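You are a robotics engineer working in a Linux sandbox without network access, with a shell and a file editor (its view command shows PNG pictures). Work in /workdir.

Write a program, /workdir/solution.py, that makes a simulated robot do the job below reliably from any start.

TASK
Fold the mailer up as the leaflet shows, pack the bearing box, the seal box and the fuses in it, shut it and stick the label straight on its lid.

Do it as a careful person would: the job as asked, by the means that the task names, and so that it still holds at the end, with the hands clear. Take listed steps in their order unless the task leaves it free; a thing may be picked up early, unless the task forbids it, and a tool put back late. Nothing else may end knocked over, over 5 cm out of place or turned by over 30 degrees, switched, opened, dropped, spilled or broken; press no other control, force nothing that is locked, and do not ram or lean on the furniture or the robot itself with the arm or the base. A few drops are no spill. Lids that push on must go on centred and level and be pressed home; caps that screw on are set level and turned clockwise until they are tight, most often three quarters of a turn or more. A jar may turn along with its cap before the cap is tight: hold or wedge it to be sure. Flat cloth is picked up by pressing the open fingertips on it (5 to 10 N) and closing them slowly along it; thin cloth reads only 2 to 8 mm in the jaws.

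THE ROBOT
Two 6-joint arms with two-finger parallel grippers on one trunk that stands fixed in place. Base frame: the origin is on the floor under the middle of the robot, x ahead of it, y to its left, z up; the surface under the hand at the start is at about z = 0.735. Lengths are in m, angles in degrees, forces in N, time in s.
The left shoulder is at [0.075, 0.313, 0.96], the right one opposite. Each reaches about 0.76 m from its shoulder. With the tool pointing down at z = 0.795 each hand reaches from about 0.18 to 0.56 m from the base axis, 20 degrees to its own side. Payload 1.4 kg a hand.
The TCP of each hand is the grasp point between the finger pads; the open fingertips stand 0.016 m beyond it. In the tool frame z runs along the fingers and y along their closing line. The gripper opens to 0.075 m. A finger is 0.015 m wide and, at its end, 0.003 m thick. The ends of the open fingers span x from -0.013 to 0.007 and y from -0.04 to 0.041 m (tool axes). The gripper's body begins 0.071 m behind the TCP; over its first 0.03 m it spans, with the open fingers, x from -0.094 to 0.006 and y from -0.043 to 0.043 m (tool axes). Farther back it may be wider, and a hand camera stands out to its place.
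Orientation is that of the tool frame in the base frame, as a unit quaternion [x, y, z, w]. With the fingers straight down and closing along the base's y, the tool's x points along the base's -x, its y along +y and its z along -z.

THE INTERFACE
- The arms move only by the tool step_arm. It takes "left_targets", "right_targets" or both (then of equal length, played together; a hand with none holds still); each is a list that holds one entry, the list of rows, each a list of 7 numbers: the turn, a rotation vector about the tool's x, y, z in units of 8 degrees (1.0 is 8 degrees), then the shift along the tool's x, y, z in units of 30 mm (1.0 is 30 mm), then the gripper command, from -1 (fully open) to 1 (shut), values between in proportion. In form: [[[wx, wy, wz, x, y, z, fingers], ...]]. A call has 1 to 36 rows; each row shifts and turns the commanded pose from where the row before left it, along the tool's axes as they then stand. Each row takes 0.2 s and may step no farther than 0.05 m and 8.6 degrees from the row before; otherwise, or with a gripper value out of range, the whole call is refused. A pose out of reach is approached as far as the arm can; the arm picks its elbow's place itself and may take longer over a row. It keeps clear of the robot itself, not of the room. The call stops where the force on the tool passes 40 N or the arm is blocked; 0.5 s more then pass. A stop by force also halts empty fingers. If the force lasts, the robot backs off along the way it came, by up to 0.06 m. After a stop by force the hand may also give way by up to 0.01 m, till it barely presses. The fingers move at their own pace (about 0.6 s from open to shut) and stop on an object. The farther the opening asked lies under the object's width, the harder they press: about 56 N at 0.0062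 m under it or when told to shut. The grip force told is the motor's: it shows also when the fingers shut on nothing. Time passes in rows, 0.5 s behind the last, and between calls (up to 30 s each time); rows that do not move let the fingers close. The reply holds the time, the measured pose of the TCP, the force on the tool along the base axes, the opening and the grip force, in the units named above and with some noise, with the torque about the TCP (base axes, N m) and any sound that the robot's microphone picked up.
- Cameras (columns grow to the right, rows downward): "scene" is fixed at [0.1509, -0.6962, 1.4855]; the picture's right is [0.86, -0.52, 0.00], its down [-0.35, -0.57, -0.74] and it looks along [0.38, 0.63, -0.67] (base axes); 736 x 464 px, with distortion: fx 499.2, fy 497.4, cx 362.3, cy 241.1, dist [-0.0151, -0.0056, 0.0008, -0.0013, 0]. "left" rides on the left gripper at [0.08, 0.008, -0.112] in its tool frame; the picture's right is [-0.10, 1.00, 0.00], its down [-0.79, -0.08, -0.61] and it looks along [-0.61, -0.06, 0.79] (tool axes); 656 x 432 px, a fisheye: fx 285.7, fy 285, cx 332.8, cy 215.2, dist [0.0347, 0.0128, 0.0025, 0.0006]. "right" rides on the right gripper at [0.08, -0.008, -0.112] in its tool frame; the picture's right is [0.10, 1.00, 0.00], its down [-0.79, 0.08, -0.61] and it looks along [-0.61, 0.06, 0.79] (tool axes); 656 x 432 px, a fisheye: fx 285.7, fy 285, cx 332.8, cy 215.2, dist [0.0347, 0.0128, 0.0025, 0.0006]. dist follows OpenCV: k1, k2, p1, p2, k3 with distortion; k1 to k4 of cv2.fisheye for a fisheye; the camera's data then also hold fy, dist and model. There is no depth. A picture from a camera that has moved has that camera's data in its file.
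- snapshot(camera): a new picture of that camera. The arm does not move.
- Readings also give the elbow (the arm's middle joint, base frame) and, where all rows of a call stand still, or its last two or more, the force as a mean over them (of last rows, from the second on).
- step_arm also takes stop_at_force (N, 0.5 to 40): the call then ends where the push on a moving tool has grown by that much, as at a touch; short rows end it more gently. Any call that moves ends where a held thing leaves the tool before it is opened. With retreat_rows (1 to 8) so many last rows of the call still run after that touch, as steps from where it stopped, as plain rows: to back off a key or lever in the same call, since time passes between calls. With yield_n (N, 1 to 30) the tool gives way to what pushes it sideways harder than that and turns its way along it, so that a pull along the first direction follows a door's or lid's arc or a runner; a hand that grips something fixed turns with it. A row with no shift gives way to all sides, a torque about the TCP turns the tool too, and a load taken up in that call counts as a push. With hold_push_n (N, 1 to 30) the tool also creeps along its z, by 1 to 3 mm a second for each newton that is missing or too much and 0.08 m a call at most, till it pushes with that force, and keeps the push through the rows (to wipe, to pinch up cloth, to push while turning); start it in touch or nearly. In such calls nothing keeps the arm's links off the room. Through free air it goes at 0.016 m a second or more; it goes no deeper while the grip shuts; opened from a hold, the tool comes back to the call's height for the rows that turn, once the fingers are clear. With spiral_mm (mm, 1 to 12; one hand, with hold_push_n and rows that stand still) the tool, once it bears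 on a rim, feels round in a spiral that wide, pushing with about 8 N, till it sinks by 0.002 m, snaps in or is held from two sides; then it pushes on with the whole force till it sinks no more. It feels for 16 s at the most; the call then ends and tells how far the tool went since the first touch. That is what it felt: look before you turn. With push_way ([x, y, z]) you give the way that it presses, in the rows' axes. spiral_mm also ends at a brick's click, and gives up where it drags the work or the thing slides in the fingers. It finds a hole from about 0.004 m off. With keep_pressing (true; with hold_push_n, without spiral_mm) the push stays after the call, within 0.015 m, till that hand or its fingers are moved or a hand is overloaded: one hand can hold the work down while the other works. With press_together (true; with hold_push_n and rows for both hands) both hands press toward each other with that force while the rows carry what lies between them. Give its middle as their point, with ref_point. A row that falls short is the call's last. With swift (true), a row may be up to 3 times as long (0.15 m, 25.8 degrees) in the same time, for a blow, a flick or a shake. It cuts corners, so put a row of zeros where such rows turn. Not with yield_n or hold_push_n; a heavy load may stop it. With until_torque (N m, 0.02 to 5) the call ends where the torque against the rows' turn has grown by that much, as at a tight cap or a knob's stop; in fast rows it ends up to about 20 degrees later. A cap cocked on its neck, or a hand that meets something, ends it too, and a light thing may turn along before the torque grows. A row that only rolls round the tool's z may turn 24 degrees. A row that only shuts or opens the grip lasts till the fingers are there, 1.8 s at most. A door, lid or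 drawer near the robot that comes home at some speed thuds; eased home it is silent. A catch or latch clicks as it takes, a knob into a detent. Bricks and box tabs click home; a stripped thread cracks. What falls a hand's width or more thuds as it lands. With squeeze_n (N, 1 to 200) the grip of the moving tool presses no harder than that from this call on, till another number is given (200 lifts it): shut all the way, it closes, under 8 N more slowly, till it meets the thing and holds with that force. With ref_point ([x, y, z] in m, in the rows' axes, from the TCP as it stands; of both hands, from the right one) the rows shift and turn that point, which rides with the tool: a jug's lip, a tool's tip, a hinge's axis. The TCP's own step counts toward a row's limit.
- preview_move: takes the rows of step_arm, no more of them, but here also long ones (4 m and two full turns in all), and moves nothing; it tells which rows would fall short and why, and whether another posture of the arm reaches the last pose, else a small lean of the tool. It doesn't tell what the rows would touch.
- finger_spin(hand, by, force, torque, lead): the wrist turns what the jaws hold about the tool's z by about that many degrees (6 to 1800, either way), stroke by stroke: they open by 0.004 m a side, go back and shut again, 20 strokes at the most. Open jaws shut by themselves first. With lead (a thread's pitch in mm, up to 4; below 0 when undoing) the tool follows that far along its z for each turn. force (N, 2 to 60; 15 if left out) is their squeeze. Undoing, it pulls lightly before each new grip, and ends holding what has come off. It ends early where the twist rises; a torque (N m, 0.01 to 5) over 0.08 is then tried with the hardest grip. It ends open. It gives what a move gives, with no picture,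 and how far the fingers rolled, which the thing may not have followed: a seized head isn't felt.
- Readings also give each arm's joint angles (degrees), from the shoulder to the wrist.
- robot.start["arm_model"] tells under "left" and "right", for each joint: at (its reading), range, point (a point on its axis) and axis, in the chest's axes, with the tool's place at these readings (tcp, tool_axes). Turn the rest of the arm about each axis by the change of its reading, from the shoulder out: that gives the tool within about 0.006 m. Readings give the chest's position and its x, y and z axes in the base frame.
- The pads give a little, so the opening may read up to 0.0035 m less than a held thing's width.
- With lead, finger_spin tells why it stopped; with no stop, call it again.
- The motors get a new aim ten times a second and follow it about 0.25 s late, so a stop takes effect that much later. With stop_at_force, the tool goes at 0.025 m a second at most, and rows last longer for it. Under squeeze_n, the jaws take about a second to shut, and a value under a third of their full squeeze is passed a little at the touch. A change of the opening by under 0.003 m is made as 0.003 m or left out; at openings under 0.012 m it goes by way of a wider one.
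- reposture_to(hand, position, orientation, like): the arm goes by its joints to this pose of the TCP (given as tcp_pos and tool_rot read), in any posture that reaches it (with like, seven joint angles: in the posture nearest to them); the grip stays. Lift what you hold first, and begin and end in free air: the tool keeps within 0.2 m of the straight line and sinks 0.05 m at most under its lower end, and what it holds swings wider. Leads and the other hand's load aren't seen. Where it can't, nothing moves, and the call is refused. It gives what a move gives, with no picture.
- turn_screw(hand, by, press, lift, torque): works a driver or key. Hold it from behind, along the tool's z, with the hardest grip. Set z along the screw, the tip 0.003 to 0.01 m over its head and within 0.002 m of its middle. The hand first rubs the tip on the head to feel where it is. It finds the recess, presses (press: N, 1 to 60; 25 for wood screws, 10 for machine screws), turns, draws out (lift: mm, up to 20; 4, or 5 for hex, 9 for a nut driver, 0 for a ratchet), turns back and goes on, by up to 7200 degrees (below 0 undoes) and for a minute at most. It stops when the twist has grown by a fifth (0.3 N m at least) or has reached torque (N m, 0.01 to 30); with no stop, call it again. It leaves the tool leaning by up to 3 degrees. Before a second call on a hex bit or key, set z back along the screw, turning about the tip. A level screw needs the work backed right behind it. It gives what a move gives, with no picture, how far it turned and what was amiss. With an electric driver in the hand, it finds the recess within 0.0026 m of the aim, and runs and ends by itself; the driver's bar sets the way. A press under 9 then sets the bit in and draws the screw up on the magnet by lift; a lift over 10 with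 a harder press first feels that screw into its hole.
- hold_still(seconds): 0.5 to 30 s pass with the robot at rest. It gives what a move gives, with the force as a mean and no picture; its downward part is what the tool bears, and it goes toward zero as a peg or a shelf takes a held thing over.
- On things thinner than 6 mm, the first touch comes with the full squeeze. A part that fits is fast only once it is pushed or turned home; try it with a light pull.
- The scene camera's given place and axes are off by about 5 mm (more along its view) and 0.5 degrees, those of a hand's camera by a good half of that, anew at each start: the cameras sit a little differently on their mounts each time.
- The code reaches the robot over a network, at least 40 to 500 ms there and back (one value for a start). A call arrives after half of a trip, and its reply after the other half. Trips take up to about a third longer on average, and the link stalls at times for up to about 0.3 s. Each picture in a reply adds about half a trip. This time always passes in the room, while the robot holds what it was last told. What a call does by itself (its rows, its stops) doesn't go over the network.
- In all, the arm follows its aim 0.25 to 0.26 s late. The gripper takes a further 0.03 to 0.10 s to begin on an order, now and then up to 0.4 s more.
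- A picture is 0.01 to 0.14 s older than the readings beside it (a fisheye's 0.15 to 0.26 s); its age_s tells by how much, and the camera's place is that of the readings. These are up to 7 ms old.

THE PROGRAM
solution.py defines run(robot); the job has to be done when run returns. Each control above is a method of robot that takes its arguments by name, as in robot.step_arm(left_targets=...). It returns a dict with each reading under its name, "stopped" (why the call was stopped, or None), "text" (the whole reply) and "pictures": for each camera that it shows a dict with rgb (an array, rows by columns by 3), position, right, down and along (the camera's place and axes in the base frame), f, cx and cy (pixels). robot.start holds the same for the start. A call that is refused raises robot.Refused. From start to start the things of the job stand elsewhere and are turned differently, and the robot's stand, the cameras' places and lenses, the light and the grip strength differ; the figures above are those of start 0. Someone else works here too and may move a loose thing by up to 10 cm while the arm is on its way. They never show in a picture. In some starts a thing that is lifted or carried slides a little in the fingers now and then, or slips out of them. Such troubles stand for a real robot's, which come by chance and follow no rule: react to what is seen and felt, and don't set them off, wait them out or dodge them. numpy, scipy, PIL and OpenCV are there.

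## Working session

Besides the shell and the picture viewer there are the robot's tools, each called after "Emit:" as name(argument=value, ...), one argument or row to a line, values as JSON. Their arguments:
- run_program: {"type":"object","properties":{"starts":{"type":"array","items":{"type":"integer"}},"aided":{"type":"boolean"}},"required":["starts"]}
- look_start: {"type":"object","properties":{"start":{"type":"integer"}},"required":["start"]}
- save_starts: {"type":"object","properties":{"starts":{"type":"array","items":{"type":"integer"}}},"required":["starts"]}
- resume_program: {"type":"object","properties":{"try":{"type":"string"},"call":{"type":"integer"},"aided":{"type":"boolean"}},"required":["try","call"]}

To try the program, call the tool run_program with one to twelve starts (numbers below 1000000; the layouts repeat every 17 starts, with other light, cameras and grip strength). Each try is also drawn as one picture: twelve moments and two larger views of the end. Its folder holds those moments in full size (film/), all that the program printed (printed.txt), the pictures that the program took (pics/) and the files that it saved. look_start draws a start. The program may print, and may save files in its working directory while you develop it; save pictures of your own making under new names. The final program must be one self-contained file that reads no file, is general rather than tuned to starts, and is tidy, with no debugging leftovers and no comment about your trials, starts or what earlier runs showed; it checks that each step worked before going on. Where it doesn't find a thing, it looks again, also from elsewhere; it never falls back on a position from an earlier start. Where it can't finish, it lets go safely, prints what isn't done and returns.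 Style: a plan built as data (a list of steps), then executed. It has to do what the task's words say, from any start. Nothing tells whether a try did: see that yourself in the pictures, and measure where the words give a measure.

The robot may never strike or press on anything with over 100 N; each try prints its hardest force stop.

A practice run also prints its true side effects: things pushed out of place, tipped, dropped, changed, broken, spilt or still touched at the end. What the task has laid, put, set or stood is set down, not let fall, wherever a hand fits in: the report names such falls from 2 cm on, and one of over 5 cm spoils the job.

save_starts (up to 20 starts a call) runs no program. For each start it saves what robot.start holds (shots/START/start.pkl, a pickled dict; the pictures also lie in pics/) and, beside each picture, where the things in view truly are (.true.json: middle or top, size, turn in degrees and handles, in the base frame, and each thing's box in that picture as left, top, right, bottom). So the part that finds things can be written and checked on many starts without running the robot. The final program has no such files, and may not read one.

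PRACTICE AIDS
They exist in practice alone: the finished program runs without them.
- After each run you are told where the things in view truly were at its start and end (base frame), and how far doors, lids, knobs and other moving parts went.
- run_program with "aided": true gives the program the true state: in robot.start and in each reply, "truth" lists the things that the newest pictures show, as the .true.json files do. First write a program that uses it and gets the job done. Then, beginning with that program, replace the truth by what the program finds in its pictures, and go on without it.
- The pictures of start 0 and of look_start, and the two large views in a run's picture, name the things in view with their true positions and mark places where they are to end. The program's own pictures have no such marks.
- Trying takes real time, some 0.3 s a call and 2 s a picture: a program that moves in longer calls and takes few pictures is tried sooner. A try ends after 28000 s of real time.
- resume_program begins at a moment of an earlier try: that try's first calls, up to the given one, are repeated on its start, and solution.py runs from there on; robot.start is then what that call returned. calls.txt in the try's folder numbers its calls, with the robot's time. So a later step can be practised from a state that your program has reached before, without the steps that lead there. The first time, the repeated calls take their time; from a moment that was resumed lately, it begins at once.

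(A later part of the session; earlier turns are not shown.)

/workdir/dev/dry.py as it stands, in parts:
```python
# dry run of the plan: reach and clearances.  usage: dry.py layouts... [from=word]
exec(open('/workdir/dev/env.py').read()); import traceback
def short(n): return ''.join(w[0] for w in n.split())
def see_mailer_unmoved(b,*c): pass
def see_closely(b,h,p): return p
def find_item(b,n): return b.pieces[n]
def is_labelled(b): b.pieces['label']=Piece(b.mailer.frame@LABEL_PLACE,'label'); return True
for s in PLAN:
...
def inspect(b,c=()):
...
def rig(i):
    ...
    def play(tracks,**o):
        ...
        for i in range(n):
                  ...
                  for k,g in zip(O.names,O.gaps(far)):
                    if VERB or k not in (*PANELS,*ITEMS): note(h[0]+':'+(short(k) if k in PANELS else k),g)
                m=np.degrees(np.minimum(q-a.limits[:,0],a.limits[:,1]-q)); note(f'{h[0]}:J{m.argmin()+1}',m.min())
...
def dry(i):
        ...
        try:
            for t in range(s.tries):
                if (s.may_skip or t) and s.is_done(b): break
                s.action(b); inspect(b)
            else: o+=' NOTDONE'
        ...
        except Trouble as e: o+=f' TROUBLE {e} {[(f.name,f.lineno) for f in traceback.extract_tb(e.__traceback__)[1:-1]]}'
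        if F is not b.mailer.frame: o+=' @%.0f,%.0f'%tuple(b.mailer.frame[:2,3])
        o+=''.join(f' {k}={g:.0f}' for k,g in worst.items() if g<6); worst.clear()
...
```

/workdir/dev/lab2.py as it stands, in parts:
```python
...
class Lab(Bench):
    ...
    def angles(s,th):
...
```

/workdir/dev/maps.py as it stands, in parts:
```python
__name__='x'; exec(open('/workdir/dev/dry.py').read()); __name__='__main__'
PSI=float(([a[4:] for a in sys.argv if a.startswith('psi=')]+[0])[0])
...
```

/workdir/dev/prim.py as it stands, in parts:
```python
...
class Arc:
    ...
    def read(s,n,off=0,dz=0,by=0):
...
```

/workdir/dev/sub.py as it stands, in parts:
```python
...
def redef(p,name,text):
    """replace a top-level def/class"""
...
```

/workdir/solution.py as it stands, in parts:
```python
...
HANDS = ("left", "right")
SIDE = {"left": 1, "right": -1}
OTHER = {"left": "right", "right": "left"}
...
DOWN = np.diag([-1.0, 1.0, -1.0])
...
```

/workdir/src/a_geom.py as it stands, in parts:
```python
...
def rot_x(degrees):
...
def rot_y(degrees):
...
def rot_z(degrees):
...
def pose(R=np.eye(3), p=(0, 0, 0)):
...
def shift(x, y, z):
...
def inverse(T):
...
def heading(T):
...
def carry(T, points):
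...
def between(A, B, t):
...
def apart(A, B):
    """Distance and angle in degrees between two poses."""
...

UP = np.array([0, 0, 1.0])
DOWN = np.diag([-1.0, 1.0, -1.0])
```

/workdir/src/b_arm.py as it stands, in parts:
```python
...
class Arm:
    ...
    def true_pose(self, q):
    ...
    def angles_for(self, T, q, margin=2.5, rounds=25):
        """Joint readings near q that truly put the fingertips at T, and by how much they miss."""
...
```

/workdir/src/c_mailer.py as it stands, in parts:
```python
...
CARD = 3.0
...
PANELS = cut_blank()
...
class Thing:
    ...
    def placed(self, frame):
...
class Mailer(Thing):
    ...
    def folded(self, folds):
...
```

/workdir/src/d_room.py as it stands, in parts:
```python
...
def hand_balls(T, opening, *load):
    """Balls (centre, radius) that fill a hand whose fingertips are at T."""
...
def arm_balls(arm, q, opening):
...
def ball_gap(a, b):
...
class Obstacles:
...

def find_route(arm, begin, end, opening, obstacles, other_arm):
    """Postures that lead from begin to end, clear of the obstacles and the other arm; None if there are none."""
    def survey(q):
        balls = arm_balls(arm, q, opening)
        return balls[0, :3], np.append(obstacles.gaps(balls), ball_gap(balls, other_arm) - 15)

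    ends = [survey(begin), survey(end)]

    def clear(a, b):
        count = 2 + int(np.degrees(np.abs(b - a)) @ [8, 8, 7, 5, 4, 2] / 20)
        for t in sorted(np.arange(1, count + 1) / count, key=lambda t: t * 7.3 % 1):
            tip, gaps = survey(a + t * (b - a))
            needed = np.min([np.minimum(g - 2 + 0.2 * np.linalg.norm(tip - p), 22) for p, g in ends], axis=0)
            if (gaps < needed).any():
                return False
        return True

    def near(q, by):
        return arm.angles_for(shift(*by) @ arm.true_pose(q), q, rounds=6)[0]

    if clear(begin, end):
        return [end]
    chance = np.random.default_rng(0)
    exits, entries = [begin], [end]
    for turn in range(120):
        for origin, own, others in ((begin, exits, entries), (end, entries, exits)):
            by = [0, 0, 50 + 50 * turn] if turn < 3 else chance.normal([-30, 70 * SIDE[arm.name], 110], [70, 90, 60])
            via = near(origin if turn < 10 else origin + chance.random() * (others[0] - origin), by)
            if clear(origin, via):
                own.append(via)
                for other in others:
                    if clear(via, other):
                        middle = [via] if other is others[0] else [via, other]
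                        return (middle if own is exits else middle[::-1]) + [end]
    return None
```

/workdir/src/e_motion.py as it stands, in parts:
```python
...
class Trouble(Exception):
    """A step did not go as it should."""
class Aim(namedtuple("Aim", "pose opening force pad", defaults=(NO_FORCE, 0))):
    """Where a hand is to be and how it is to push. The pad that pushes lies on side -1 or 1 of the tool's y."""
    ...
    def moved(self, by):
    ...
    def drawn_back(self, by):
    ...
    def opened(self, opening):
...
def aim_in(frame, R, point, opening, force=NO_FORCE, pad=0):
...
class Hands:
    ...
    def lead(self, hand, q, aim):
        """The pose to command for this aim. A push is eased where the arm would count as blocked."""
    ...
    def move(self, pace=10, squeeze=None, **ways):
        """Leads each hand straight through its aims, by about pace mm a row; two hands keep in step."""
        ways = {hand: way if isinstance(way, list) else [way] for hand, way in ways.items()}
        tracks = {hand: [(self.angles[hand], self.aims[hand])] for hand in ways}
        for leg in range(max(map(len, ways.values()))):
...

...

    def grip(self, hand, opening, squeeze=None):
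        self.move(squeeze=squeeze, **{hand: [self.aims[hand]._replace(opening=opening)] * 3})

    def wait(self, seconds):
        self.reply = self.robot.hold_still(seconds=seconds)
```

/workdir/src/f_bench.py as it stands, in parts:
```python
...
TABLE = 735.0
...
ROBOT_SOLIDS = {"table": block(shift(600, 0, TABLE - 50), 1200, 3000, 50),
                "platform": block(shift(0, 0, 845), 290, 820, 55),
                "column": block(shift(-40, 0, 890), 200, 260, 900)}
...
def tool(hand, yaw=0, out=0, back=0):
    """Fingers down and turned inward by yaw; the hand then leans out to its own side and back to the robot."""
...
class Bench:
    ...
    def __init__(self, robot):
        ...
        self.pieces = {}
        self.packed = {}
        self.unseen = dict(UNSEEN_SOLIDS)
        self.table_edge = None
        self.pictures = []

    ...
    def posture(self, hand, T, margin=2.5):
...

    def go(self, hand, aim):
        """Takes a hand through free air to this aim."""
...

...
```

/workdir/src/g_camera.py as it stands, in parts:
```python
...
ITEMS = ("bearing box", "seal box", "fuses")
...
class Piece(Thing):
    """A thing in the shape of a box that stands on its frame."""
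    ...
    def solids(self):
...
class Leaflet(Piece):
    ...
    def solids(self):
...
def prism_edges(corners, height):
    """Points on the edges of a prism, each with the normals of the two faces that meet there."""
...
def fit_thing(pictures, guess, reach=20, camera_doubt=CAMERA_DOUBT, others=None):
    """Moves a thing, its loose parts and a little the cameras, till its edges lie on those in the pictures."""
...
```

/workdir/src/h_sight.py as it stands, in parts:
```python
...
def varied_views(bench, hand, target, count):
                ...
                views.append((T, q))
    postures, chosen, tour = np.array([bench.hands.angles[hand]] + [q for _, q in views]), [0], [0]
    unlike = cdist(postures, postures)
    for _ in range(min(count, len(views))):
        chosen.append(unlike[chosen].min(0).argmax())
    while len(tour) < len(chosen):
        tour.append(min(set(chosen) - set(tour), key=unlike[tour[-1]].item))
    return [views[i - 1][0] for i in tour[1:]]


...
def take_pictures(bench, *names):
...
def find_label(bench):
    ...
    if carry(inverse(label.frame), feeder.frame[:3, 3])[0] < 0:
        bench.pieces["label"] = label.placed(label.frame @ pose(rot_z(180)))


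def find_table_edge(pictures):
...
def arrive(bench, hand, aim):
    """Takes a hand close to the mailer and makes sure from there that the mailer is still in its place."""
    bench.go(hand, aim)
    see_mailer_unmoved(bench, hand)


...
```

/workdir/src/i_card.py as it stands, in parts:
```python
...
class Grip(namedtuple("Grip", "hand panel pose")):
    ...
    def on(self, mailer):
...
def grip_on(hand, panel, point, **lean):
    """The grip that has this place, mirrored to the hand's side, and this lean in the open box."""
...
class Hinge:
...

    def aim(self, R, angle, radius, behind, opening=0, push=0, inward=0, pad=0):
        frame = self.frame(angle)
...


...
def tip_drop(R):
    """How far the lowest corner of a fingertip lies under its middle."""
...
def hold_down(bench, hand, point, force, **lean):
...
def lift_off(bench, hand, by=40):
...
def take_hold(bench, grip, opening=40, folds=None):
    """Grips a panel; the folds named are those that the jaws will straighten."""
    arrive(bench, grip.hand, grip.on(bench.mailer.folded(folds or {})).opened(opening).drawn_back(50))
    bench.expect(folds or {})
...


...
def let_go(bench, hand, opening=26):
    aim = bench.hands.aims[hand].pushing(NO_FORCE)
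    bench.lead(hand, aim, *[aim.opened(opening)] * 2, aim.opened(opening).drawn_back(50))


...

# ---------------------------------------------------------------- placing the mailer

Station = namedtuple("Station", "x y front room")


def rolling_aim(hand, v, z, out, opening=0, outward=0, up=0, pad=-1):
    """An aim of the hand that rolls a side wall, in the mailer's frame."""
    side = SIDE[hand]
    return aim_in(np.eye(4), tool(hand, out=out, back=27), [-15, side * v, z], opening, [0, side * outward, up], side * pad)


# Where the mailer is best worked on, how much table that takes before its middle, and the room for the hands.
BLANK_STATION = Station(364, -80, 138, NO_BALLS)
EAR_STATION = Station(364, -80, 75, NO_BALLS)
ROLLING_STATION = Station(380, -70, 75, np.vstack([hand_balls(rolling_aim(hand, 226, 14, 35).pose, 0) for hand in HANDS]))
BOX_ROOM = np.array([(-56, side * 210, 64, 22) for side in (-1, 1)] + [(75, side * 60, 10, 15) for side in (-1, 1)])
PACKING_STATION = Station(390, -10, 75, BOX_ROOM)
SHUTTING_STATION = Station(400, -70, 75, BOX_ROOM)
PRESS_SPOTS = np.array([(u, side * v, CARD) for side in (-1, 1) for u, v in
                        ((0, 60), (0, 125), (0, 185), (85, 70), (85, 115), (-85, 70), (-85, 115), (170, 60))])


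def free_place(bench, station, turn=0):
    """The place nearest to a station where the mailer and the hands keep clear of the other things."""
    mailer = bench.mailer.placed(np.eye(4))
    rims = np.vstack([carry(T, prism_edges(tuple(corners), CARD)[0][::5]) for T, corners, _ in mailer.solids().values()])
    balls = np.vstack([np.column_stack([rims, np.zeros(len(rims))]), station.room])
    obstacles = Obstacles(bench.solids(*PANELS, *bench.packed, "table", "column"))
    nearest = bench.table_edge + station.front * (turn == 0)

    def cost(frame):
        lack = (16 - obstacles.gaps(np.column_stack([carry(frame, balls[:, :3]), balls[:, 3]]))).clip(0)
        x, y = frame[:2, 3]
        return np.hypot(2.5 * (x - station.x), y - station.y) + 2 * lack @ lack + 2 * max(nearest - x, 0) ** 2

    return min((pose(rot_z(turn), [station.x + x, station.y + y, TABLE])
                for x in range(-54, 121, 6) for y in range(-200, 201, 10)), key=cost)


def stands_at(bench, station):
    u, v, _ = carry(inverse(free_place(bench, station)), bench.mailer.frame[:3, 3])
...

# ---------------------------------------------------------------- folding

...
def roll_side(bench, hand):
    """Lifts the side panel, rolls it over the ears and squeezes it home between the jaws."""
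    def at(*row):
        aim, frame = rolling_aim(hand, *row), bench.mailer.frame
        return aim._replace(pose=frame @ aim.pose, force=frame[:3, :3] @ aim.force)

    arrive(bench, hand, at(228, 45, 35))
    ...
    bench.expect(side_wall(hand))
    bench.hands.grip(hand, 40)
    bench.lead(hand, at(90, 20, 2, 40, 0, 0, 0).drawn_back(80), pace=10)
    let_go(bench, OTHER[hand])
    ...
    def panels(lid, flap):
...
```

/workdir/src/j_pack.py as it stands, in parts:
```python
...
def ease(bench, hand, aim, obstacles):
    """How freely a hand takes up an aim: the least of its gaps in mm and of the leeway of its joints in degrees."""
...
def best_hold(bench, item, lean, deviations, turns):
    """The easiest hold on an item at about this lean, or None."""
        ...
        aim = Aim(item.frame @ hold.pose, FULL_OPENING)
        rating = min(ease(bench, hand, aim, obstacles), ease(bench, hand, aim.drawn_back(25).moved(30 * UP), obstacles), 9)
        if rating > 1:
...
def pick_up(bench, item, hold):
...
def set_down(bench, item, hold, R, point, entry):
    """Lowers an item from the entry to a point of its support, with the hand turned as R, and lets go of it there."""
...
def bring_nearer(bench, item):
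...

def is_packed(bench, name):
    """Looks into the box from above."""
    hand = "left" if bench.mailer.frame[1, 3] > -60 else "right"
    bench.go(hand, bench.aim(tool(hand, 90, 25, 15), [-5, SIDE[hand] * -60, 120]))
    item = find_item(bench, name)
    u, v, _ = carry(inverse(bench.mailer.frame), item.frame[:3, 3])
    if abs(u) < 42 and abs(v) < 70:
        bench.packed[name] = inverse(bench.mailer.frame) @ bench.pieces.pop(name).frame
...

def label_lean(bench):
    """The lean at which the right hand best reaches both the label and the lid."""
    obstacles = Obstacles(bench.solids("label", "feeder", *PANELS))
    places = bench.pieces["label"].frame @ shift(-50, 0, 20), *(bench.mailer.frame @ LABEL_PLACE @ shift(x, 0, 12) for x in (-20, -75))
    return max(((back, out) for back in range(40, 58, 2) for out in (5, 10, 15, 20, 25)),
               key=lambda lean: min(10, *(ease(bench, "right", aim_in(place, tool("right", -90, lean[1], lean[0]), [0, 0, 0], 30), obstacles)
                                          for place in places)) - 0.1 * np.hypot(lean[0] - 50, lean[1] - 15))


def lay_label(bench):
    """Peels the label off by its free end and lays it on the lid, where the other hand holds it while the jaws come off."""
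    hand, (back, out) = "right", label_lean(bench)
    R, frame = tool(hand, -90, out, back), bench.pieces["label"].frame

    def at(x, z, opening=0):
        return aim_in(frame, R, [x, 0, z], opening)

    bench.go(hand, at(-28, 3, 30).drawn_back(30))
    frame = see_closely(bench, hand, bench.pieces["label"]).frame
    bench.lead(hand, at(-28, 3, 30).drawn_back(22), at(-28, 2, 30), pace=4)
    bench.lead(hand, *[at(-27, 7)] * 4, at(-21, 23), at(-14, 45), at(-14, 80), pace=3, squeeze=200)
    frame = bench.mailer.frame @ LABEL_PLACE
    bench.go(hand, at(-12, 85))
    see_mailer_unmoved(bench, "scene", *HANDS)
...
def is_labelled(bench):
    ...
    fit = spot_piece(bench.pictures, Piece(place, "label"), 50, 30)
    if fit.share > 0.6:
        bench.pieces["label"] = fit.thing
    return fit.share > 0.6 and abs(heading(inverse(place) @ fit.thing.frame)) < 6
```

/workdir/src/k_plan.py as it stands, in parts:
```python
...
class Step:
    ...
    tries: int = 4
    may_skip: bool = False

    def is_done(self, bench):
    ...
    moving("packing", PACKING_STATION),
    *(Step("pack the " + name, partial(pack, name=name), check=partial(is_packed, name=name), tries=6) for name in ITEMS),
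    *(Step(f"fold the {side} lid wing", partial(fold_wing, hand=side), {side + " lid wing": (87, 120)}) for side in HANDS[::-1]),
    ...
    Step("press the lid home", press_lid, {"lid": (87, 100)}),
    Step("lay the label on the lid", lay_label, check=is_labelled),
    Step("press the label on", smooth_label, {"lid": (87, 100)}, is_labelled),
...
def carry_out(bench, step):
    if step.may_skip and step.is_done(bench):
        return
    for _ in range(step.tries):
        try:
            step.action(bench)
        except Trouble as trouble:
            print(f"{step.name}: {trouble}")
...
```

```bash
cd /workdir && python - <<'E'
import sys; sys.path.insert(0,'dev'); from sub import *
s=open('src/i_card.py').read()
a=s.index('# ---------------------------------------------------------------- placing the mailer'); b=s.index('# ---------------------------------------------------------------- folding')
s=s[:a]+'''# ---------------------------------------------------------------- placing the mailer

WORK_PLACE = 374, -70
PLACES = [pose(rot_z(turn), [WORK_PLACE[0] + x, WORK_PLACE[1] + y, TABLE])
          for x in range(-70, 111, 10) for y in range(-180, 181, 15) for turn in (-45, -30, -20, -10, 0, 10, 20, 30, 45)]
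PRESS_SPOTS = [(panel.replace("side", side), (u, sign * v, CARD)) for side, sign in SIDE.items() for panel, u, v in (
    ("base", 0, 60), ("side outer wall", 0, 125), ("side inner wall", 0, 185), ("back wall", 85, 70),
    ("side back ear", 85, 115), ("front wall", -85, 70), ("side front ear", -85, 115), ("lid", 170, 60))]


class Rehearsal(Bench):
    """Stands in for the bench and its hands, and only notes where an action leads the hands round the mailer."""

    def __init__(self, bench, action):
        self.mailer, self.pieces, self.hands = bench.mailer, bench.pieces, self
        self.aims, self.noted = {}, {hand: [] for hand in HANDS}
        action(self)

    def move(self, pace=None, squeeze=None, **ways):
        for hand, way in ways.items():
            self.aims[hand] = way[-1]
            self.noted[hand] += [aim._replace(pose=inverse(self.mailer.frame) @ aim.pose) for aim in way]

    def go(self, hand, aim):
        self.lead(hand, aim)

    def state(self, hand):
        return self.aims[hand]

    def opening(self, hand):
        return CARD

    def wait(self, seconds):
        pass

    def glance(self, *cameras):
        pass

    def key_aims(self):
        """A few aims of each hand that lie far apart."""
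        return [(hand, aims[i]) for hand, aims in self.noted.items() if aims
                for i in spread_out([carry(aim.pose, [[0, 0, 0], [-44, 0, -250], CAMERA_PLACE]).ravel() for aim in aims], 10)]


def better_place(bench, action):
    """A place for the mailer where the hands have more room and reach for this action, or None if it stands well."""
    keys, obstacles = Rehearsal(bench, action).key_aims(), Obstacles(bench.solids(*PANELS, "table"))
    rims = np.vstack([carry(T, prism_edges(tuple(corners), CARD)[0][::7])
                      for T, corners, _ in bench.mailer.placed(np.eye(4)).solids().values()])
    hands = np.vstack([hand_balls(aim.pose, aim.opening)[::3] for _, aim in keys])
    balls = np.vstack([np.column_stack([rims, np.zeros(len(rims))]), hands])
    on_the_table = np.vstack([[-60, 0, 0], hands[hands[:, 2] < 12, :3]])

    def remoteness(frame):
        return np.linalg.norm([1.5 * (frame[0, 3] - WORK_PLACE[0]), frame[1, 3] - WORK_PLACE[1], 4 * heading(frame)])

    def cost(frame, bound=np.inf):
        gaps = obstacles.gaps(np.column_stack([carry(frame, balls[:, :3]), balls[:, 3]]))
        brink, leeway = carry(frame, on_the_table)[:, 0].min() - bench.table_edge, np.inf

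        def total():
            lack = (18 - np.array([*gaps, brink, 1.8 * leeway])).clip(0)
            return remoteness(frame) + 0.8 * lack @ lack

        for i, (hand, aim) in enumerate(keys):
            if total() >= bound:
                keys.insert(0, keys.pop(max(i - 1, 0)))
                break
            arm, (q, miss) = bench.hands.arms[hand], bench.posture(hand, frame @ aim.pose)
            gaps, leeway = np.minimum(gaps, obstacles.gaps(arm_balls(arm, q, aim.opening))), min(leeway, arm.leeway(q) - miss)
        return total()

    best, bound = None, cost(bench.mailer.frame) - 40
    for frame in sorted(PLACES, key=remoteness):
        if remoteness(frame) < bound and (value := cost(frame, bound)) < bound:
            best, bound = frame, value
    return best


def slide_blank(bench, goal):
    """Presses on the flat blank with both hands and slides it to a place, or part of the way round to it."""
    begin, spots = bench.mailer.frame, {}
    goal = pose(between(begin, goal, 45 / max(apart(begin, goal)[1], 45))[:3, :3], goal[:3, 3])
    flat = np.array([spot for panel, spot in PRESS_SPOTS if carry(bench.mailer.panels[panel], spot)[2] < TABLE + 8])
    for hand in HANDS:
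        remote = [(carry(frame, flat) - [max(375, bench.table_edge + 70), frame[1, 3] + SIDE[hand] * 135, 0]) * [1.5, 1, 0]
                  for frame in (begin, goal)]
        spots[hand] = flat[np.linalg.norm(remote, axis=2).max(0).argmin()]

    def at(hand, share, press=0, pull=0):
        R, frame = tool(hand, out=22, back=5), bench.mailer.frame
        here, ahead = (carry(between(frame, goal, t), spots[hand]) for t in (share, share + 0.1))
        return Aim(pose(R, here + tip_drop(R) * UP), 0, pull * (ahead - here) / (np.linalg.norm(ahead - here) + 0.3) - press * UP)

    for hand in HANDS:
        arrive(bench, hand, at(hand, 0).moved(25 * UP))
    bench.hands.move(5, **{hand: [at(hand, 0), at(hand, 0).moved(-2 * UP), at(hand, 0, 6),
                                  *[at(hand, share, 6, 2.4) for share in np.linspace(0, 1, 7)],
                                  at(hand, 1, 6), at(hand, 1), at(hand, 1).moved(30 * UP)] for hand in HANDS})
    bench.mailer = bench.mailer.placed(goal)


def move_mailer(bench, goal):
    """Takes the mailer by its front wall and slides it to a place."""
    grips = [grip_on(hand, "front wall", [-56.5, 40, 39], yaw=90, out=35) for hand in HANDS]
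    obstacles = Obstacles(bench.solids(*PANELS))
    grip = max(grips, key=lambda grip: min(bench.ease(grip.hand, grip.on(bench.mailer.placed(frame)), obstacles)
                                           for frame in (bench.mailer.frame, goal)))
    take_hold(bench, grip, 30)
    frames = [between(bench.mailer.frame, goal, share) for share in (0.25, 0.5, 0.75, 1, 1)]
    bench.lead(grip.hand, *[grip.on(bench.mailer.placed(frame)) for frame in frames], pace=8)
    bench.mailer = bench.mailer.placed(goal)
    let_go(bench, grip.hand)


def make_room(bench, action):
    for _ in range(5):
        goal = better_place(bench, action)
        if goal is None:
            return
        (move_mailer if bench.mailer.folds["front wall"] > 60 else slide_blank)(bench, goal)
        inspect(bench)


'''+s[b:]
open('src/i_card.py','w').write(s)
sub('i_',"""    def at(*row):
        aim, frame = rolling_aim(hand, *row), bench.mailer.frame
        return aim._replace(pose=frame @ aim.pose, force=frame[:3, :3] @ aim.force)
""","""    def at(v, z, out, opening=0, outward=0, up=0, pad=-1):
        side = SIDE[hand]
        return bench.aim(tool(hand, out=out, back=27), [-15, side * v, z], opening, [0, side * outward, up], side * pad)
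""","""    bench.hands.grip(hand, 40)
    bench.lead(hand, at(90, 20, 2, 40, 0, 0, 0).drawn_back(80), pace=10)""","""    bench.lead(hand, *[at(90, 20, 2, 40, pad=0)] * 3, at(90, 20, 2, 40, pad=0).drawn_back(30).moved(50 * UP), pace=10)""",
"""    bench.lead(hand, aim, *[aim.opened(opening)] * 2, aim.opened(opening).drawn_back(50))""","""    bench.lead(hand, aim, *[aim.opened(opening)] * 2, aim.opened(opening).drawn_back(35).moved(15 * UP))""",
"grip.on(bench.mailer.folded(folds or {})).opened(opening).drawn_back(50))","grip.on(bench.mailer.folded(folds or {})).opened(opening).drawn_back(40).moved(12 * UP))")
sub('e_','''    def grip(self, hand, opening, squeeze=None):
        self.move(squeeze=squeeze, **{hand: [self.aims[hand]._replace(opening=opening)] * 3})

''','',"        ways = {hand: way if isinstance(way, list) else [way] for hand, way in ways.items()}\n","")
redef('h_','see_mailer_unmoved','')
sub('h_',"    see_mailer_unmoved(bench, hand)","    bench.glance(hand)",
"""    postures, chosen, tour = np.array([bench.hands.angles[hand]] + [q for _, q in views]), [0], [0]
    unlike = cdist(postures, postures)
    for _ in range(min(count, len(views))):
        chosen.append(unlike[chosen].min(0).argmax())
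    while len(tour) < len(chosen):
        tour.append(min(set(chosen) - set(tour), key=unlike[tour[-1]].item))
""","""    postures = np.array([bench.hands.angles[hand]] + [q for _, q in views])
    chosen, tour = set(spread_out(postures, count + 1)), [0]
    while len(tour) < len(chosen):
        tour.append(min(chosen - set(tour), key=lambda i: np.linalg.norm(postures[i] - postures[tour[-1]])))
""")
sub('a_',"UP = np.array",'''def spread_out(points, count):
    """The indices of the first point and of others that lie as far apart as can be."""
    distances, chosen = cdist(points, points), [0]
    while len(chosen) < count and distances[chosen].min(0).max() > 0:
        chosen.append(distances[chosen].min(0).argmax())
    return chosen


UP = np.array''')
sub('f_',"    def go(self",'''    def ease(self, hand, aim, obstacles):
        """How freely a hand takes up an aim: the least of its gaps in mm and of the leeway of its joints in degrees."""
        arm, (q, miss) = self.hands.arms[hand], self.posture(hand, aim.pose)
        gaps = obstacles.gaps(arm_balls(arm, q, aim.opening)) + 7 * np.isin(obstacles.names, ["table", "board", "base"])
        return min(gaps.min(), arm.leeway(q) - 2) - miss

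    def go(self''',"    def aim(self",'''    def glance(self, *cameras):
        """Makes sure that the mailer is still in its place."""
        mailer = self.mailer
        fit = fit_thing(take_pictures(self, *cameras), replace(mailer, doubts=np.r_[1, 3, 3, mailer.doubts[3:] / 2]), 8)
        if fit.count < 0.55 * (fit.expected - 20):
            raise Trouble("the mailer has moved")
        self.mailer = replace(fit.thing, doubts=mailer.doubts)

    def aim(self''')
redef('j_','ease','')
sub('j_',"min(ease(bench, hand, aim, obstacles), ease(bench, hand, aim.drawn_back(25).moved(30 * UP), obstacles), 9)","min(bench.ease(hand, aim, obstacles), bench.ease(hand, aim.drawn_back(25).moved(30 * UP), obstacles), 9)")
redef('j_','pack','''
def berth_in(frame, name):
    """How the hand is turned at an item's berth, the middle of the berth, and the step from there to its entry."""
    u, v, back, out = BERTHS[name]
    return frame[:3, :3] @ rot_x(-out) @ rot_y(-back) @ DOWN, carry(frame, [u, v, CARD]), frame[:3, :3] @ [-11 - 0.4 * u, -0.3 * v, 72]


def reach_berth(bench, name):
    R, point, entry = berth_in(bench.mailer.frame, name)
    bench.lead("left", Aim(pose(R, point + entry), 60), Aim(pose(R, point + 10 * UP), 60))


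def pack(bench, name):
    item = find_item(bench, name)
    hold = best_hold(bench, item, BERTHS[name].back, (0, -5, 5, -10, 10), (90, 270) if item.size[0] > item.size[1] else (0, 90, 180, 270))
    if not hold:
        return bring_nearer(bench, item)
    pick_up(bench, item, hold)
    bench.glance("scene", OTHER[hold.hand])
    set_down(bench, item, hold, *berth_in(bench.mailer.frame, name))
''')
redef('j_','label_lean','''
def label_lean(bench):
    """How the right hand is turned to the label so that it reaches it well."""
    obstacles, frame = Obstacles(bench.solids("label", "feeder", *PANELS)), bench.pieces["label"].frame

    def rating(lean):
        aim = aim_in(frame, tool("right", -90, *lean), [-28, 0, 3], 30)
        return (min(9, *(bench.ease("right", a, obstacles) for a in (aim, aim.drawn_back(30), aim.moved(80 * UP))))
                - 0.15 * np.hypot(0.5 * (lean[0] - 15), lean[1] - 50))

    return tool("right", -90, *max(product(range(0, 31, 5), range(38, 58, 2)), key=rating))


def peel_label(bench, R):
    """Takes the label by its free end and peels it off upward."""
    def at(x, z, opening=0):
        return aim_in(bench.pieces["label"].frame, R, [x, 0, z], opening)

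    bench.go("right", at(-28, 3, 30).drawn_back(30))
    bench.pieces["label"] = see_closely(bench, "right", bench.pieces["label"])
    bench.lead("right", at(-28, 3, 30).drawn_back(22), at(-28, 2, 30), pace=4)
    bench.lead("right", *[at(-27, 7)] * 4, at(-21, 23), at(-14, 45), at(-14, 80), pace=3, squeeze=200)
''')
redef('j_','lay_label','''
def lay_label(bench, R):
    """Lays the label on the lid, where the other hand holds it while the jaws come off its glue."""
    def at(x, z, opening=0):
        return aim_in(bench.mailer.frame @ LABEL_PLACE, R, [x, 0, z], opening)

    bench.go("right", at(-12, 85))
    bench.glance("scene", *HANDS)
    bench.lead("right", at(-12, 70), at(-12, 44), at(-21, 23), at(-26, 10), pace=3)
    hold_down(bench, "left", carry(LABEL_PLACE, [13, 0, 1]), 15, out=45)
    bench.lead("right", *[at(-26, 12, 16)] * 5, at(-75, 12, 16), at(-70, 50, 24), pace=3)
    lift_off(bench, "left")


def reach_lid(bench):
    lay_label(bench, bench.label_lean)


def stick_label(bench):
    peel_label(bench, bench.label_lean)
    lay_label(bench, bench.label_lean)
''')
# the label's lean is a property of where the label lies
sub('j_',"def peel_label(bench, R):","def peel_label(bench):","def lay_label(bench, R):","def lay_label(bench):",
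'frame, R, [x, 0, z], opening)','frame, bench.label_lean, [x, 0, z], opening)',"LABEL_PLACE, R, [x, 0, z]","LABEL_PLACE, bench.label_lean, [x, 0, z]",
"    peel_label(bench, bench.label_lean)\n    lay_label(bench, bench.label_lean)","    peel_label(bench)\n    lay_label(bench)")
redef('j_','reach_lid','')
sub('h_','''label.placed(label.frame @ pose(rot_z(180)))
''','''label.placed(label.frame @ pose(rot_z(180)))
    bench.label_lean = label_lean(bench)
''')
sub('j_','Obstacles(bench.solids("label", "feeder", *PANELS)), bench','Obstacles(ROBOT_SOLIDS), bench')
sub('f_',"        self.table_edge = None\n","        self.table_edge = self.label_lean = None\n")
sub('i_',"self.mailer, self.pieces, self.hands = bench.mailer, bench.pieces, self","self.mailer, self.label_lean, self.hands = bench.mailer, bench.label_lean, self")
s=open('src/k_plan.py').read()
import re
s=re.sub(r'    moving\(.*\n','',s); open('src/k_plan.py','w').write(s)
redef('k_','moving','')
sub('k_',"    may_skip: bool = False\n","    rehearsal: partial = None\n","    if step.may_skip and step.is_done(bench):\n        return\n","","            step.action(bench)\n","            make_room(bench, step.rehearsal or step.action)\n            step.action(bench)\n",
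"check=partial(is_packed, name=name), tries=6)","check=partial(is_packed, name=name), tries=6,\n           rehearsal=partial(reach_berth, name=name))","lay_label, check=is_labelled)","stick_label, check=is_labelled, rehearsal=lay_label)")
sub('dev/dry.py',"def see_mailer_unmoved(b,*c): pass","Bench.glance=lambda b,*c:None","if (s.may_skip or t) and s.is_done(b): break\n                s.action(b)","if t and s.is_done(b): break\n                t0=time.process_time(); make_room(b,s.rehearsal or s.action); t0=time.process_time()-t0; o+=' cpu%.0f'%t0*(t0>5); o+=''.join(f' m{k}={g:.0f}' for k,g in worst.items() if g<6); worst.clear(); s.action(b)","import traceback","import traceback,time",
"o+=' @%.0f,%.0f'%tuple(b.mailer.frame[:2,3])","o+=' @%.0f,%.0f,%.0f'%(*b.mailer.frame[:2,3],heading(b.mailer.frame))","(*PANELS,*ITEMS)","(*PANELS,*ITEMS,'label')")
sub('dev/env.py',"    return b\n","    b.label_lean=label_lean(b); return b\n")
E
export OMP_NUM_THREADS=1 OPENBLAS_NUM_THREADS=1; time python dev/dry.py | cut -c1-600
```

```text
## 0 |3 @374,-55,0 |11 r:feeder=0 |12 TROUBLE the left hand finds no way to its aim [('pack', 86), ('set_down', 44)] T436
## 1 |0 @364,-70,-0 |12 TROUBLE the left hand finds no way to its aim [('pack', 86), ('set_down', 44)] T436
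## 2 |0 @324,-145,10 |6 @404,-115,-20 |10 @374,-115,10 |11 @374,-55,0 |12 TROUBLE the left hand finds no way to its aim [('pack', 86), ('set_down', 44)] T505
## 3 |0 @344,-70,-0 |5 @374,-70,0 |11 r:feeder=-10 |12 TROUBLE the left hand finds no way to its aim [('pack', 86), ('set_down', 44)] T451
## 4 |0 @364,-70,-0 |12 TROUBLE the left hand finds no way to its aim [('pack', 86), ('set_down', 44)] T437
## 5 |0 @424,-100,-20 |1 @374,-70,-0 |3 @354,-25,10 |4 @374,-70,0 |12 TROUBLE the left hand finds no way to its aim [('pack', 86), ('set_down', 44)] T494
## 6 |0 @424,-115,-20 |1 @374,-70,-0 |12 TROUBLE the left hand finds no way to its aim [('pack', 86), ('set_down', 44)] T450
## 7 |0 @324,-40,10 |3 @334,5,10 |5 @374,-70,-10 |6 @364,-40,0 |8 @364,-25,0 |11 @374,-40,-10 |12 TROUBLE the left hand finds no way to its aim [('pack', 86), ('set_down', 44)] @374,-70,0 T561
## 8 |0 @344,-100,-0 |10 @374,-70,0 |12 TROUBLE the left hand finds no way to its aim [('pack', 86), ('set_down', 44)] T455
## 9 |0 @344,-160,0 |6 @334,-100,0 |10 @374,-115,0 |11 @374,-70,0 |12 mr:J4=2 TROUBLE the left hand finds no way to its aim [('pack', 86), ('set_down', 44)] T535multiprocessing.pool.RemoteTraceback: 
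"""
Traceback (most recent call last):
  File "/workdir/dev/dry.py", line 43, in dry
    t0=time.process_time(); make_room(b,s.rehearsal or s.action); t0=time.process_time()-t0; o+=' cpu%.0f'%t0*(t0>5); o+=''.join(f' m{k}={g:.0f}' for k,g in worst.items() if g<6); worst.clear(); s.action(b); inspect(b)
                            ~~~~~~~~~^^^^^^^^^^^^^^^^^^^^^^^^^^^
  File "/workdir/src/i_card.py", line 216, in make_room
    goal = better_place(bench, action)
  File "/workdir/src/i_card.py", line 145, in better_place
    keys, obstacles = Rehearsal(bench, action).key_aims(), Obstacles(bench.solids(*PANELS, "table"))
                      ~~~~~~~~~^^^^^^^^^^^^^^^
  File "/workdir/src/i_card.py", line 115, in __init__
    action(self)
    ~~~~~~^^^^^^
  File "/workdir/src/j_pack.py", line 147, in smooth_label
    frame, R, way = bench.pieces["label"].frame, tool("right", back=5), []
                    ^^^^^^^^^^^^
AttributeError: 'Rehearsal' object has no attribute 'pieces'
"""

The above exception was the direct cause of the following exception:

Traceback (most recent call last):
  File "/workdir/dev/dry.py", line 55, in <module>
    for o in p.imap(dry,[int(a) for a in sys.argv[1:] if a.isdigit()] or range(17)): print(o)
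             ~~~~~~^^^^^^^^^^^^^^^^^^^^^^^^^^^^^^^^^^^^^^^^^^^^^^^^^^^^^^^^^^^^^^^^
AttributeError: 'Rehearsal' object has no attribute 'pieces'

real	1m9.793s
user	2m17.960s
sys	0m0.255s
```

```bash
cd /workdir && python - <<'E'
import sys; sys.path.insert(0,'dev'); from sub import *
sub('i_',"""    keys, obstacles = Rehearsal(bench, action).key_aims(), Obstacles(bench.solids(*PANELS, "table"))
""","""    rehearsal, obstacles = Rehearsal(bench, action), Obstacles(bench.solids(*PANELS, "table"))
    keys, hands = rehearsal.key_aims(), rehearsal.swept_balls()
""","    hands = np.vstack([hand_balls(aim.pose, aim.opening)[::3] for _, aim in keys])\n","",
"    def key_aims",'''    def swept_balls(self):
        balls = np.vstack([hand_balls(aim.pose, aim.opening) for aims in self.noted.values() for aim in aims])
        return balls[np.unique(balls // 12, axis=0, return_index=True)[1]]

    def key_aims''')
sub('j_','frame, R, way = bench.pieces["label"].frame, tool','frame, R, way = bench.mailer.frame @ LABEL_PLACE, tool','''    if fit.share > 0.6:
        bench.pieces["label"] = fit.thing
''','')
sub('dev/dry.py',"b.pieces['label']=Piece(b.mailer.frame@LABEL_PLACE,'label'); ","")
E
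cat > tmp/d1.py <<'E'
__name__='x'; exec(open('/workdir/dev/dry.py').read())
b,w,_=rig(1); b.mailer=OPEN_BOX.placed(shift(374,-70,TABLE)); inspect(b); O=Obstacles(b.solids()); arm=b.hands.arms['left']
for n in ITEMS:
  R,p,e=berth_in(b.mailer.frame,n)
  for a in (p+e,p+e+[0,0,14],p+[0,0,10]):
    q,miss=b.posture('left',pose(R,a)); B=arm_balls(arm,q,60); g=O.gaps(B); print(n,np.degrees(q).round(),'%.1f'%miss,O.names[g.argmin()],'%.0f'%g.min(),'%.0f'%ball_gap(B,b.balls('right')))
print(better_place(b,PLAN[12].rehearsal))
E
python tmp/d1.py
```

```text
bearing box [ 60.  39.  94.  29. 129.  50.] 0.0 column 22 157
bearing box [ 59.  37.  93.  31. 129.  50.] 0.0 column 20 157
bearing box [ 57.  46.  99.  16. 128.  47.] 0.0 base 6 178
seal box [ 61.  39.  97.  13. 129.  52.] 0.0 column 19 151
seal box [ 61.  38.  97.  16. 129.  52.] 0.0 column 17 152
seal box [ 59.  50.  94.   4. 128.  50.] 0.0 lid 7 150
fuses [ 56.  41.  87.  32. 109.  55.] 0.0 tuck flap 14 154
fuses [ 56.  39.  85.  35. 109.  55.] 0.0 tuck flap 14 155
fuses [ 57.  49.  87.  24. 109.  55.] 0.0 front wall 5 148
None
```

```bash
cd /workdir && cat > tmp/d1.py <<'E'
__name__='x'; exec(open('/workdir/dev/dry.py').read())
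b,w,_=rig(1); b.mailer=OPEN_BOX.placed(shift(374,-70,TABLE)); inspect(b); arm=b.hands.arms['left']
fr=find_route
def find_route(arm,begin,end,w,O,other):
    r=fr(arm,begin,end,w,O,other); print('route',r and len(r),np.degrees(begin).round(),np.degrees(end).round())
    if not r:
        for t in np.linspace(0,1,11):
            B=arm_balls(arm,begin+t*(end-begin),w); g=O.gaps(B); print(B[0,:3].round(),[(n,int(x)) for n,x in zip(O.names,g) if x<22])
    return r
po=b.posture
def posture(*a,**k):
    global last; last=po(*a,**k),a; return last[0]
b.posture=posture
try: pack(b,'bearing box')
except Trouble as e: print(e,last)
E
python tmp/d1.py
```

```text
route 1 [  7.   6. 113.  48.  69.   7.] [-19.  35. 103.  35.  49. -80.]
route None [-18.  36. 104.  33.  49. -79.] [ 59.  38.  93.  31. 129.  49.]
[469. 348. 794.] []
[466. 313. 787.] [('seal box', 10)]
[463. 279. 784.] [('seal box', -5)]
[458. 244. 783.] [('seal box', -8), ('board', 19)]
[452. 207. 785.] [('seal box', 9), ('fuses', 15), ('board', 20)]
[445. 169. 788.] [('fuses', 4)]
[436. 129. 792.] [('left lid wing', 2)]
[424.  87. 797.] [('lid', 1), ('tuck flap', 5), ('left lid wing', -8)]
[408.  45. 804.] [('back wall', -4), ('lid', -10), ('tuck flap', -13), ('left front ear', 20), ('left back ear', -9), ('left lid wing', -9), ('left outer wall', -6), ('left wall top', -8), ('left inner wall', -8)]
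[390.   1. 812.] [('back wall', 12), ('lid', -2), ('tuck flap', -11), ('left back ear', 12), ('left lid wing', 5), ('left outer wall', 10), ('left wall top', 7), ('left inner wall', 8)]
[367. -42. 824.] [('column', 21)]
the left hand finds no way to its aim ((array([1.03, 0.66, 1.62, 0.53, 2.25, 0.86]), np.float64(0.0013610681628908456)), ('left', array([[ -0.74,   0.  ,   0.67, 370.08],
       [  0.1 ,   0.99,   0.12, -42.31],
       [ -0.66,   0.16,  -0.73, 821.23],
       [  0.  ,   0.  ,   0.  ,   1.  ]])))
```

```bash
cd /workdir && python - <<'E'
import sys; sys.path.insert(0,'dev'); from sub import *
redef('d_','find_route','''
def find_route(arm, begin, end, opening, obstacles, other_arm):
    """Postures that lead from begin to end, clear of the obstacles and the other arm; None if there are none."""
    def gaps_at(q):
        balls = arm_balls(arm, q, opening)
        return balls[0, :3], np.append(obstacles.gaps(balls), ball_gap(balls, other_arm) - 15)

    def clear(a, b):
        count = 2 + int(np.degrees(np.abs(b - a)) @ [8, 8, 7, 5, 4, 2] / 20)
        for t in sorted(np.arange(1, count + 1) / count, key=lambda t: t * 7.3 % 1):
            tip, gaps = gaps_at(a + t * (b - a))
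            if (gaps < np.min([np.minimum(g - 2 + 0.2 * np.linalg.norm(tip - p), margin) for p, g in ends], axis=0)).any():
                return False
        return True

    def shortened(route):
        skip = next((i for i in range(len(route) - 1, 1, -1) if clear(route[0], route[i])), 1)
        return route[1:] and [route[skip]] + shortened(route[skip:])

    ends, margin = [gaps_at(begin), gaps_at(end)], 22
    if clear(begin, end):
        return [end]
    chance, own, others = np.random.default_rng(0), [[end]], [[begin]]
    for turn, margin in enumerate(np.linspace(22, 8, 500)):
        own, others = others, own
        path, share, by = own[0], 0, [0, 0, 50 + 50 * (turn // 2)]
        if turn >= 6:
            path, share = own[int(len(own) * chance.random() ** 2)], chance.random() ** 3
            by = chance.uniform(0.3, 1) * chance.normal([-20, 70 * SIDE[arm.name], 80], [70, 100, 60])
        via = arm.angles_for(shift(*by) @ arm.true_pose(blend := path[-1] + share * (others[0][0] - path[-1])), blend, rounds=6)[0]
        if clear(path[-1], via):
            own.append(path + [via])
            for other in sorted(others, key=lambda other: np.linalg.norm(other[-1] - via))[:4]:
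                if clear(via, other[-1]):
                    route = own[-1] + other[::-1]
                    return shortened(route if route[0] is begin else route[::-1])
    return None
''')
sub('j_',"Aim(pose(R, point + entry), 60), Aim","Aim(pose(R, point + entry + [-10, 0, 25]), 60), Aim")
E
export OMP_NUM_THREADS=1 OPENBLAS_NUM_THREADS=1; time python dev/dry.py 2>&1 | cut -c1-500 | head -30
```

```text
## 0 |3 @374,-55,0 |11 @364,-40,0 |17 @394,-55,10 |18 @374,-70,0 l:J4=2 |20 @404,-40,10 |21 @374,-70,0 T965
## 1 |0 @364,-70,-0 |11 @364,-55,0 |13 @384,-70,0 r:J4=5 |14 TROUBLE the left hand finds no way to its aim [('pack', 86), ('set_down', 44)] T555
## 2 |0 @324,-145,10 |6 @404,-115,-20 |10 @374,-130,10 |11 @364,-40,0 |17 @394,-55,10 |18 @374,-70,0 l:J4=2 |20 @404,-55,10 |21 @374,-70,0 T1015
## 3 |0 @344,-70,-0 |5 @374,-70,0 |11 @374,-40,0 |17 @394,-55,10 |18 @374,-70,0 l:J4=2 |20 @404,-40,10 |21 @374,-70,0 T981
## 4 |0 @364,-70,-0 |12 @374,-70,0 r:J4=5 |13 TROUBLE the left hand finds no way to its aim [('pack', 86), ('set_down', 44)] T495
## 5 |0 @424,-100,-20 |1 @374,-70,-0 |3 @354,-25,10 |4 @374,-70,0 |12 r:J4=2 |13 TROUBLE the left hand finds no way to its aim [('pack', 86), ('set_down', 44)] T531
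## 6 |0 @424,-115,-20 |1 @374,-70,-0 |12 r:J4=5 |13 TROUBLE the left hand finds no way to its aim [('pack', 86), ('set_down', 44)] T487
## 7 |0 @324,-40,10 |3 @334,5,10 |5 @374,-70,-10 |6 @364,-40,0 |8 @364,-25,0 |11 @374,20,-10 |12 @374,-70,0 r:J4=2 |13 TROUBLE the left hand finds no way to its aim [('pack', 86), ('set_down', 44)] T606
## 8 |0 @344,-100,-0 |10 @364,-85,0 |12 r:J4=2 |13 marms=-66 mcmd=-68 @384,-70,0 r:J4=5 |14 TROUBLE the left hand finds no way to its aim [('pack', 86), ('set_down', 44)] T555
## 9 |0 @344,-160,0 |6 @334,-100,0 |10 @374,-115,0 |11 @374,-70,0 |12 mr:J4=5 TROUBLE the left hand finds no way to its aim [('pack', 86), ('set_down', 44)] T532
## 10 |0 cpu15 @464,5,-45 |1 @404,-70,-0 |2 @404,-55,10 |3 @414,35,0 |4 @404,-55,-10 |14 ml:table=-9 ml:board=-4 ml:J3=2 x2 |17 @404,-40,10 T1018
## 11 |0 @424,-145,-20 |1 @374,-70,-0 |12 r:J4=2 |13 TROUBLE the left hand finds no way to its aim [('pack', 86), ('set_down', 44)] T497
## 12 |0 @374,-100,0 |11 @374,-55,0 |12 l:J6=3 |13 @384,-70,0 |14 TROUBLE the left hand finds no way to its aim [('pack', 86), ('set_down', 44)] T552
## 13 |0 @364,-70,-0 |11 @374,-55,0 |13 @384,-70,0 |14 TROUBLE the left hand finds no way to its aim [('pack', 86), ('set_down', 44)] T548
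## 14 |0 @364,-70,-0 |12 @374,-70,0 r:J4=5 |13 TROUBLE the left hand finds no way to its aim [('pack', 86), ('set_down', 44)] T493
## 15 |0 @334,-70,0 |5 @374,-70,0 |11 @364,-25,0 |14 @374,-70,0 r:J4=2 |15 arms=-50 cmd=-52 |17 @394,-55,10 |18 @374,-70,0 l:J4=2 |20 @404,-40,10 |21 @374,-70,0 T1047
## 16 |0 mr:feeder=-3 @384,-70,-10 |2 @364,-40,0 |3 @374,-10,10 |4 @364,-40,0 |11 @374,-55,-10 |14 @374,-70,0 |15 arms=-51 cmd=-52 |17 @394,-55,10 |18 @374,-70,0 l:J4=2 |20 @404,-40,10 |21 @374,-70,0 T1046
real	2m3.646s
user	4m2.992s
sys	0m0.668s
```

```bash
cd /workdir && python - <<'E'
import sys; sys.path.insert(0,'dev'); from sub import *
redef('j_','is_packed','''
def is_packed(bench, name):
    u, v, _ = carry(inverse(bench.mailer.frame), find_item(bench, name).frame[:3, 3])
    if abs(u) < 42 and abs(v) < 70:
        del bench.pieces[name]
    return name not in bench.pieces
''')
sub('f_',"        self.packed = {}\n","")
redef('i_','slide_blank','''
def slide_blank(bench, goal):
    """Presses on the flat blank with both hands and slides it to a place, or part of the way round to it."""
    begin, obstacles = bench.mailer.frame, Obstacles(bench.solids(*PANELS, "table"))
    goal = pose(between(begin, goal, 45 / max(apart(begin, goal)[1], 45))[:3, :3], goal[:3, 3])

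    def at(hand, spot, share, press=0, pull=0):
        R = tool(hand, out=22, back=5)
        here, ahead = (carry(between(bench.mailer.frame, goal, t), spot) for t in (share, share + 0.1))
        return Aim(pose(R, here + tip_drop(R) * UP), 0, pull * (ahead - here) / (np.linalg.norm(ahead - here) + 0.3) - press * UP)

    def rating(hand, spot, share):
        aim, handy = at(hand, spot, share), [375, between(begin, goal, share)[1, 3] + SIDE[hand] * 135, TABLE]
        return min(bench.ease(hand, aim, obstacles), aim.point[0] - bench.table_edge - 10, 20) - 0.1 * np.linalg.norm(aim.point - handy)

    flat = [spot for panel, spot in PRESS_SPOTS if carry(bench.mailer.panels[panel], spot)[2] < TABLE + 8]
    ways = {hand: partial(at, hand, max(flat, key=lambda spot: min(rating(hand, spot, 0), rating(hand, spot, 1)))) for hand in HANDS}
    for hand, way in ways.items():
        arrive(bench, hand, way(0).moved(25 * UP))
    bench.hands.move(5, **{hand: [way(0), way(0).moved(-2 * UP), way(0, 6), *[way(share, 6, 2.4) for share in np.linspace(0, 1, 7)],
                                  way(1, 6), way(1), way(1).moved(30 * UP)] for hand, way in ways.items()})
    bench.mailer = bench.mailer.placed(goal)
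''')
E
export OMP_NUM_THREADS=1 OPENBLAS_NUM_THREADS=1; time python dev/dry.py 2>&1 | sed 's/|17 @394,-55,10 |18 @374,-70,0 l:J4=2//' | cut -c1-400 | head -30
```

```text
## 0 |3 @374,-55,0 |11 @364,-40,0  |20 @404,-40,10 |21 @374,-70,0 T940
## 1 |0 @364,-70,-0 |11 @364,-55,0 |13 @384,-70,0  |20 @394,-40,10 |21 @374,-70,0 T961
## 2 |0 @324,-145,10 |6 @404,-115,-20 |10 @374,-130,10 |11 @364,-40,0  |20 @404,-55,10 |21 @374,-70,0 T995
## 3 |0 @344,-70,-0 |5 @374,-70,0 |11 @374,-40,0  |20 @404,-40,10 |21 @374,-70,0 T959
## 4 |0 @364,-70,-0 |12 @374,-70,0  |20 @404,-40,10 |21 @374,-70,0 T944
## 5 |0 @424,-100,-20 |1 @374,-70,-0 |3 @354,-25,10 |4 @374,-70,0  |20 @404,-40,10 |21 @374,-70,0 T985
## 6 |0 @424,-115,-20 |1 @374,-70,-0 |17 @384,-70,10 |18 @374,-70,0 l:J4=2 |20 @404,-40,10 |21 @374,-70,0 T937
## 7 |0 @324,-40,10 |3 @334,5,10 |5 @374,-70,-10 |6 @364,-40,0 |8 @364,-25,0 |11 @374,20,-10 |12 @374,-70,0  |20 @404,-40,10 |21 @374,-70,0 T1055
## 8 |0 @344,-100,-0 |10 @364,-85,0 |13 @384,-70,0  |20 @404,-40,10 |21 @374,-70,0 T953
## 9 |0 @344,-160,0 |6 @334,-100,0 |10 @374,-115,0 |11 @374,-70,0 |12 x2 |17 @384,-70,10 |18 @364,-130,-10 l:J4=2 |19 @374,-70,0 |20 @404,-70,20 |21 @374,-70,0 T1038
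## 10 |0 cpu15 @464,5,-45 |1 @404,-70,-0 |2 @404,-55,10 |3 @414,35,0 |4 @404,-55,-10 |14 ml:table=-9 ml:board=-4 x2 |17 @404,-40,10 T983
## 11 |0 @424,-145,-20 |1 @374,-70,-0 |17 @394,-55,10 |18 @374,-85,0 l:J4=4 l:J3=2 |20 @404,-40,10 |21 @374,-70,0 T952
## 12 |0 @374,-100,0 |11 @374,-55,0 |12 l:J6=3 |13 @384,-70,0  |20 @394,-40,10 |21 @374,-70,0 T957
## 13 |0 @364,-70,-0 |11 @374,-55,0 |13 @384,-70,0  |20 @404,-40,10 |21 @374,-70,0 T955
## 14 |0 @364,-70,-0 |12 @374,-70,0  |20 @404,-40,10 |21 @374,-70,0 T941
## 15 |0 @334,-70,0 |5 @374,-70,0 |11 @364,-25,0 |14 @374,-70,0  |20 @404,-40,10 |21 @374,-70,0 T1022
## 16 |0 @384,-70,-10 |2 @364,-40,0 |3 @374,-10,10 |4 @364,-40,0 |11 @374,-55,-10 |14 @374,-70,0  |20 @404,-40,10 |21 @374,-70,0 T1025
real	2m29.591s
user	4m48.440s
sys	0m0.554s
```

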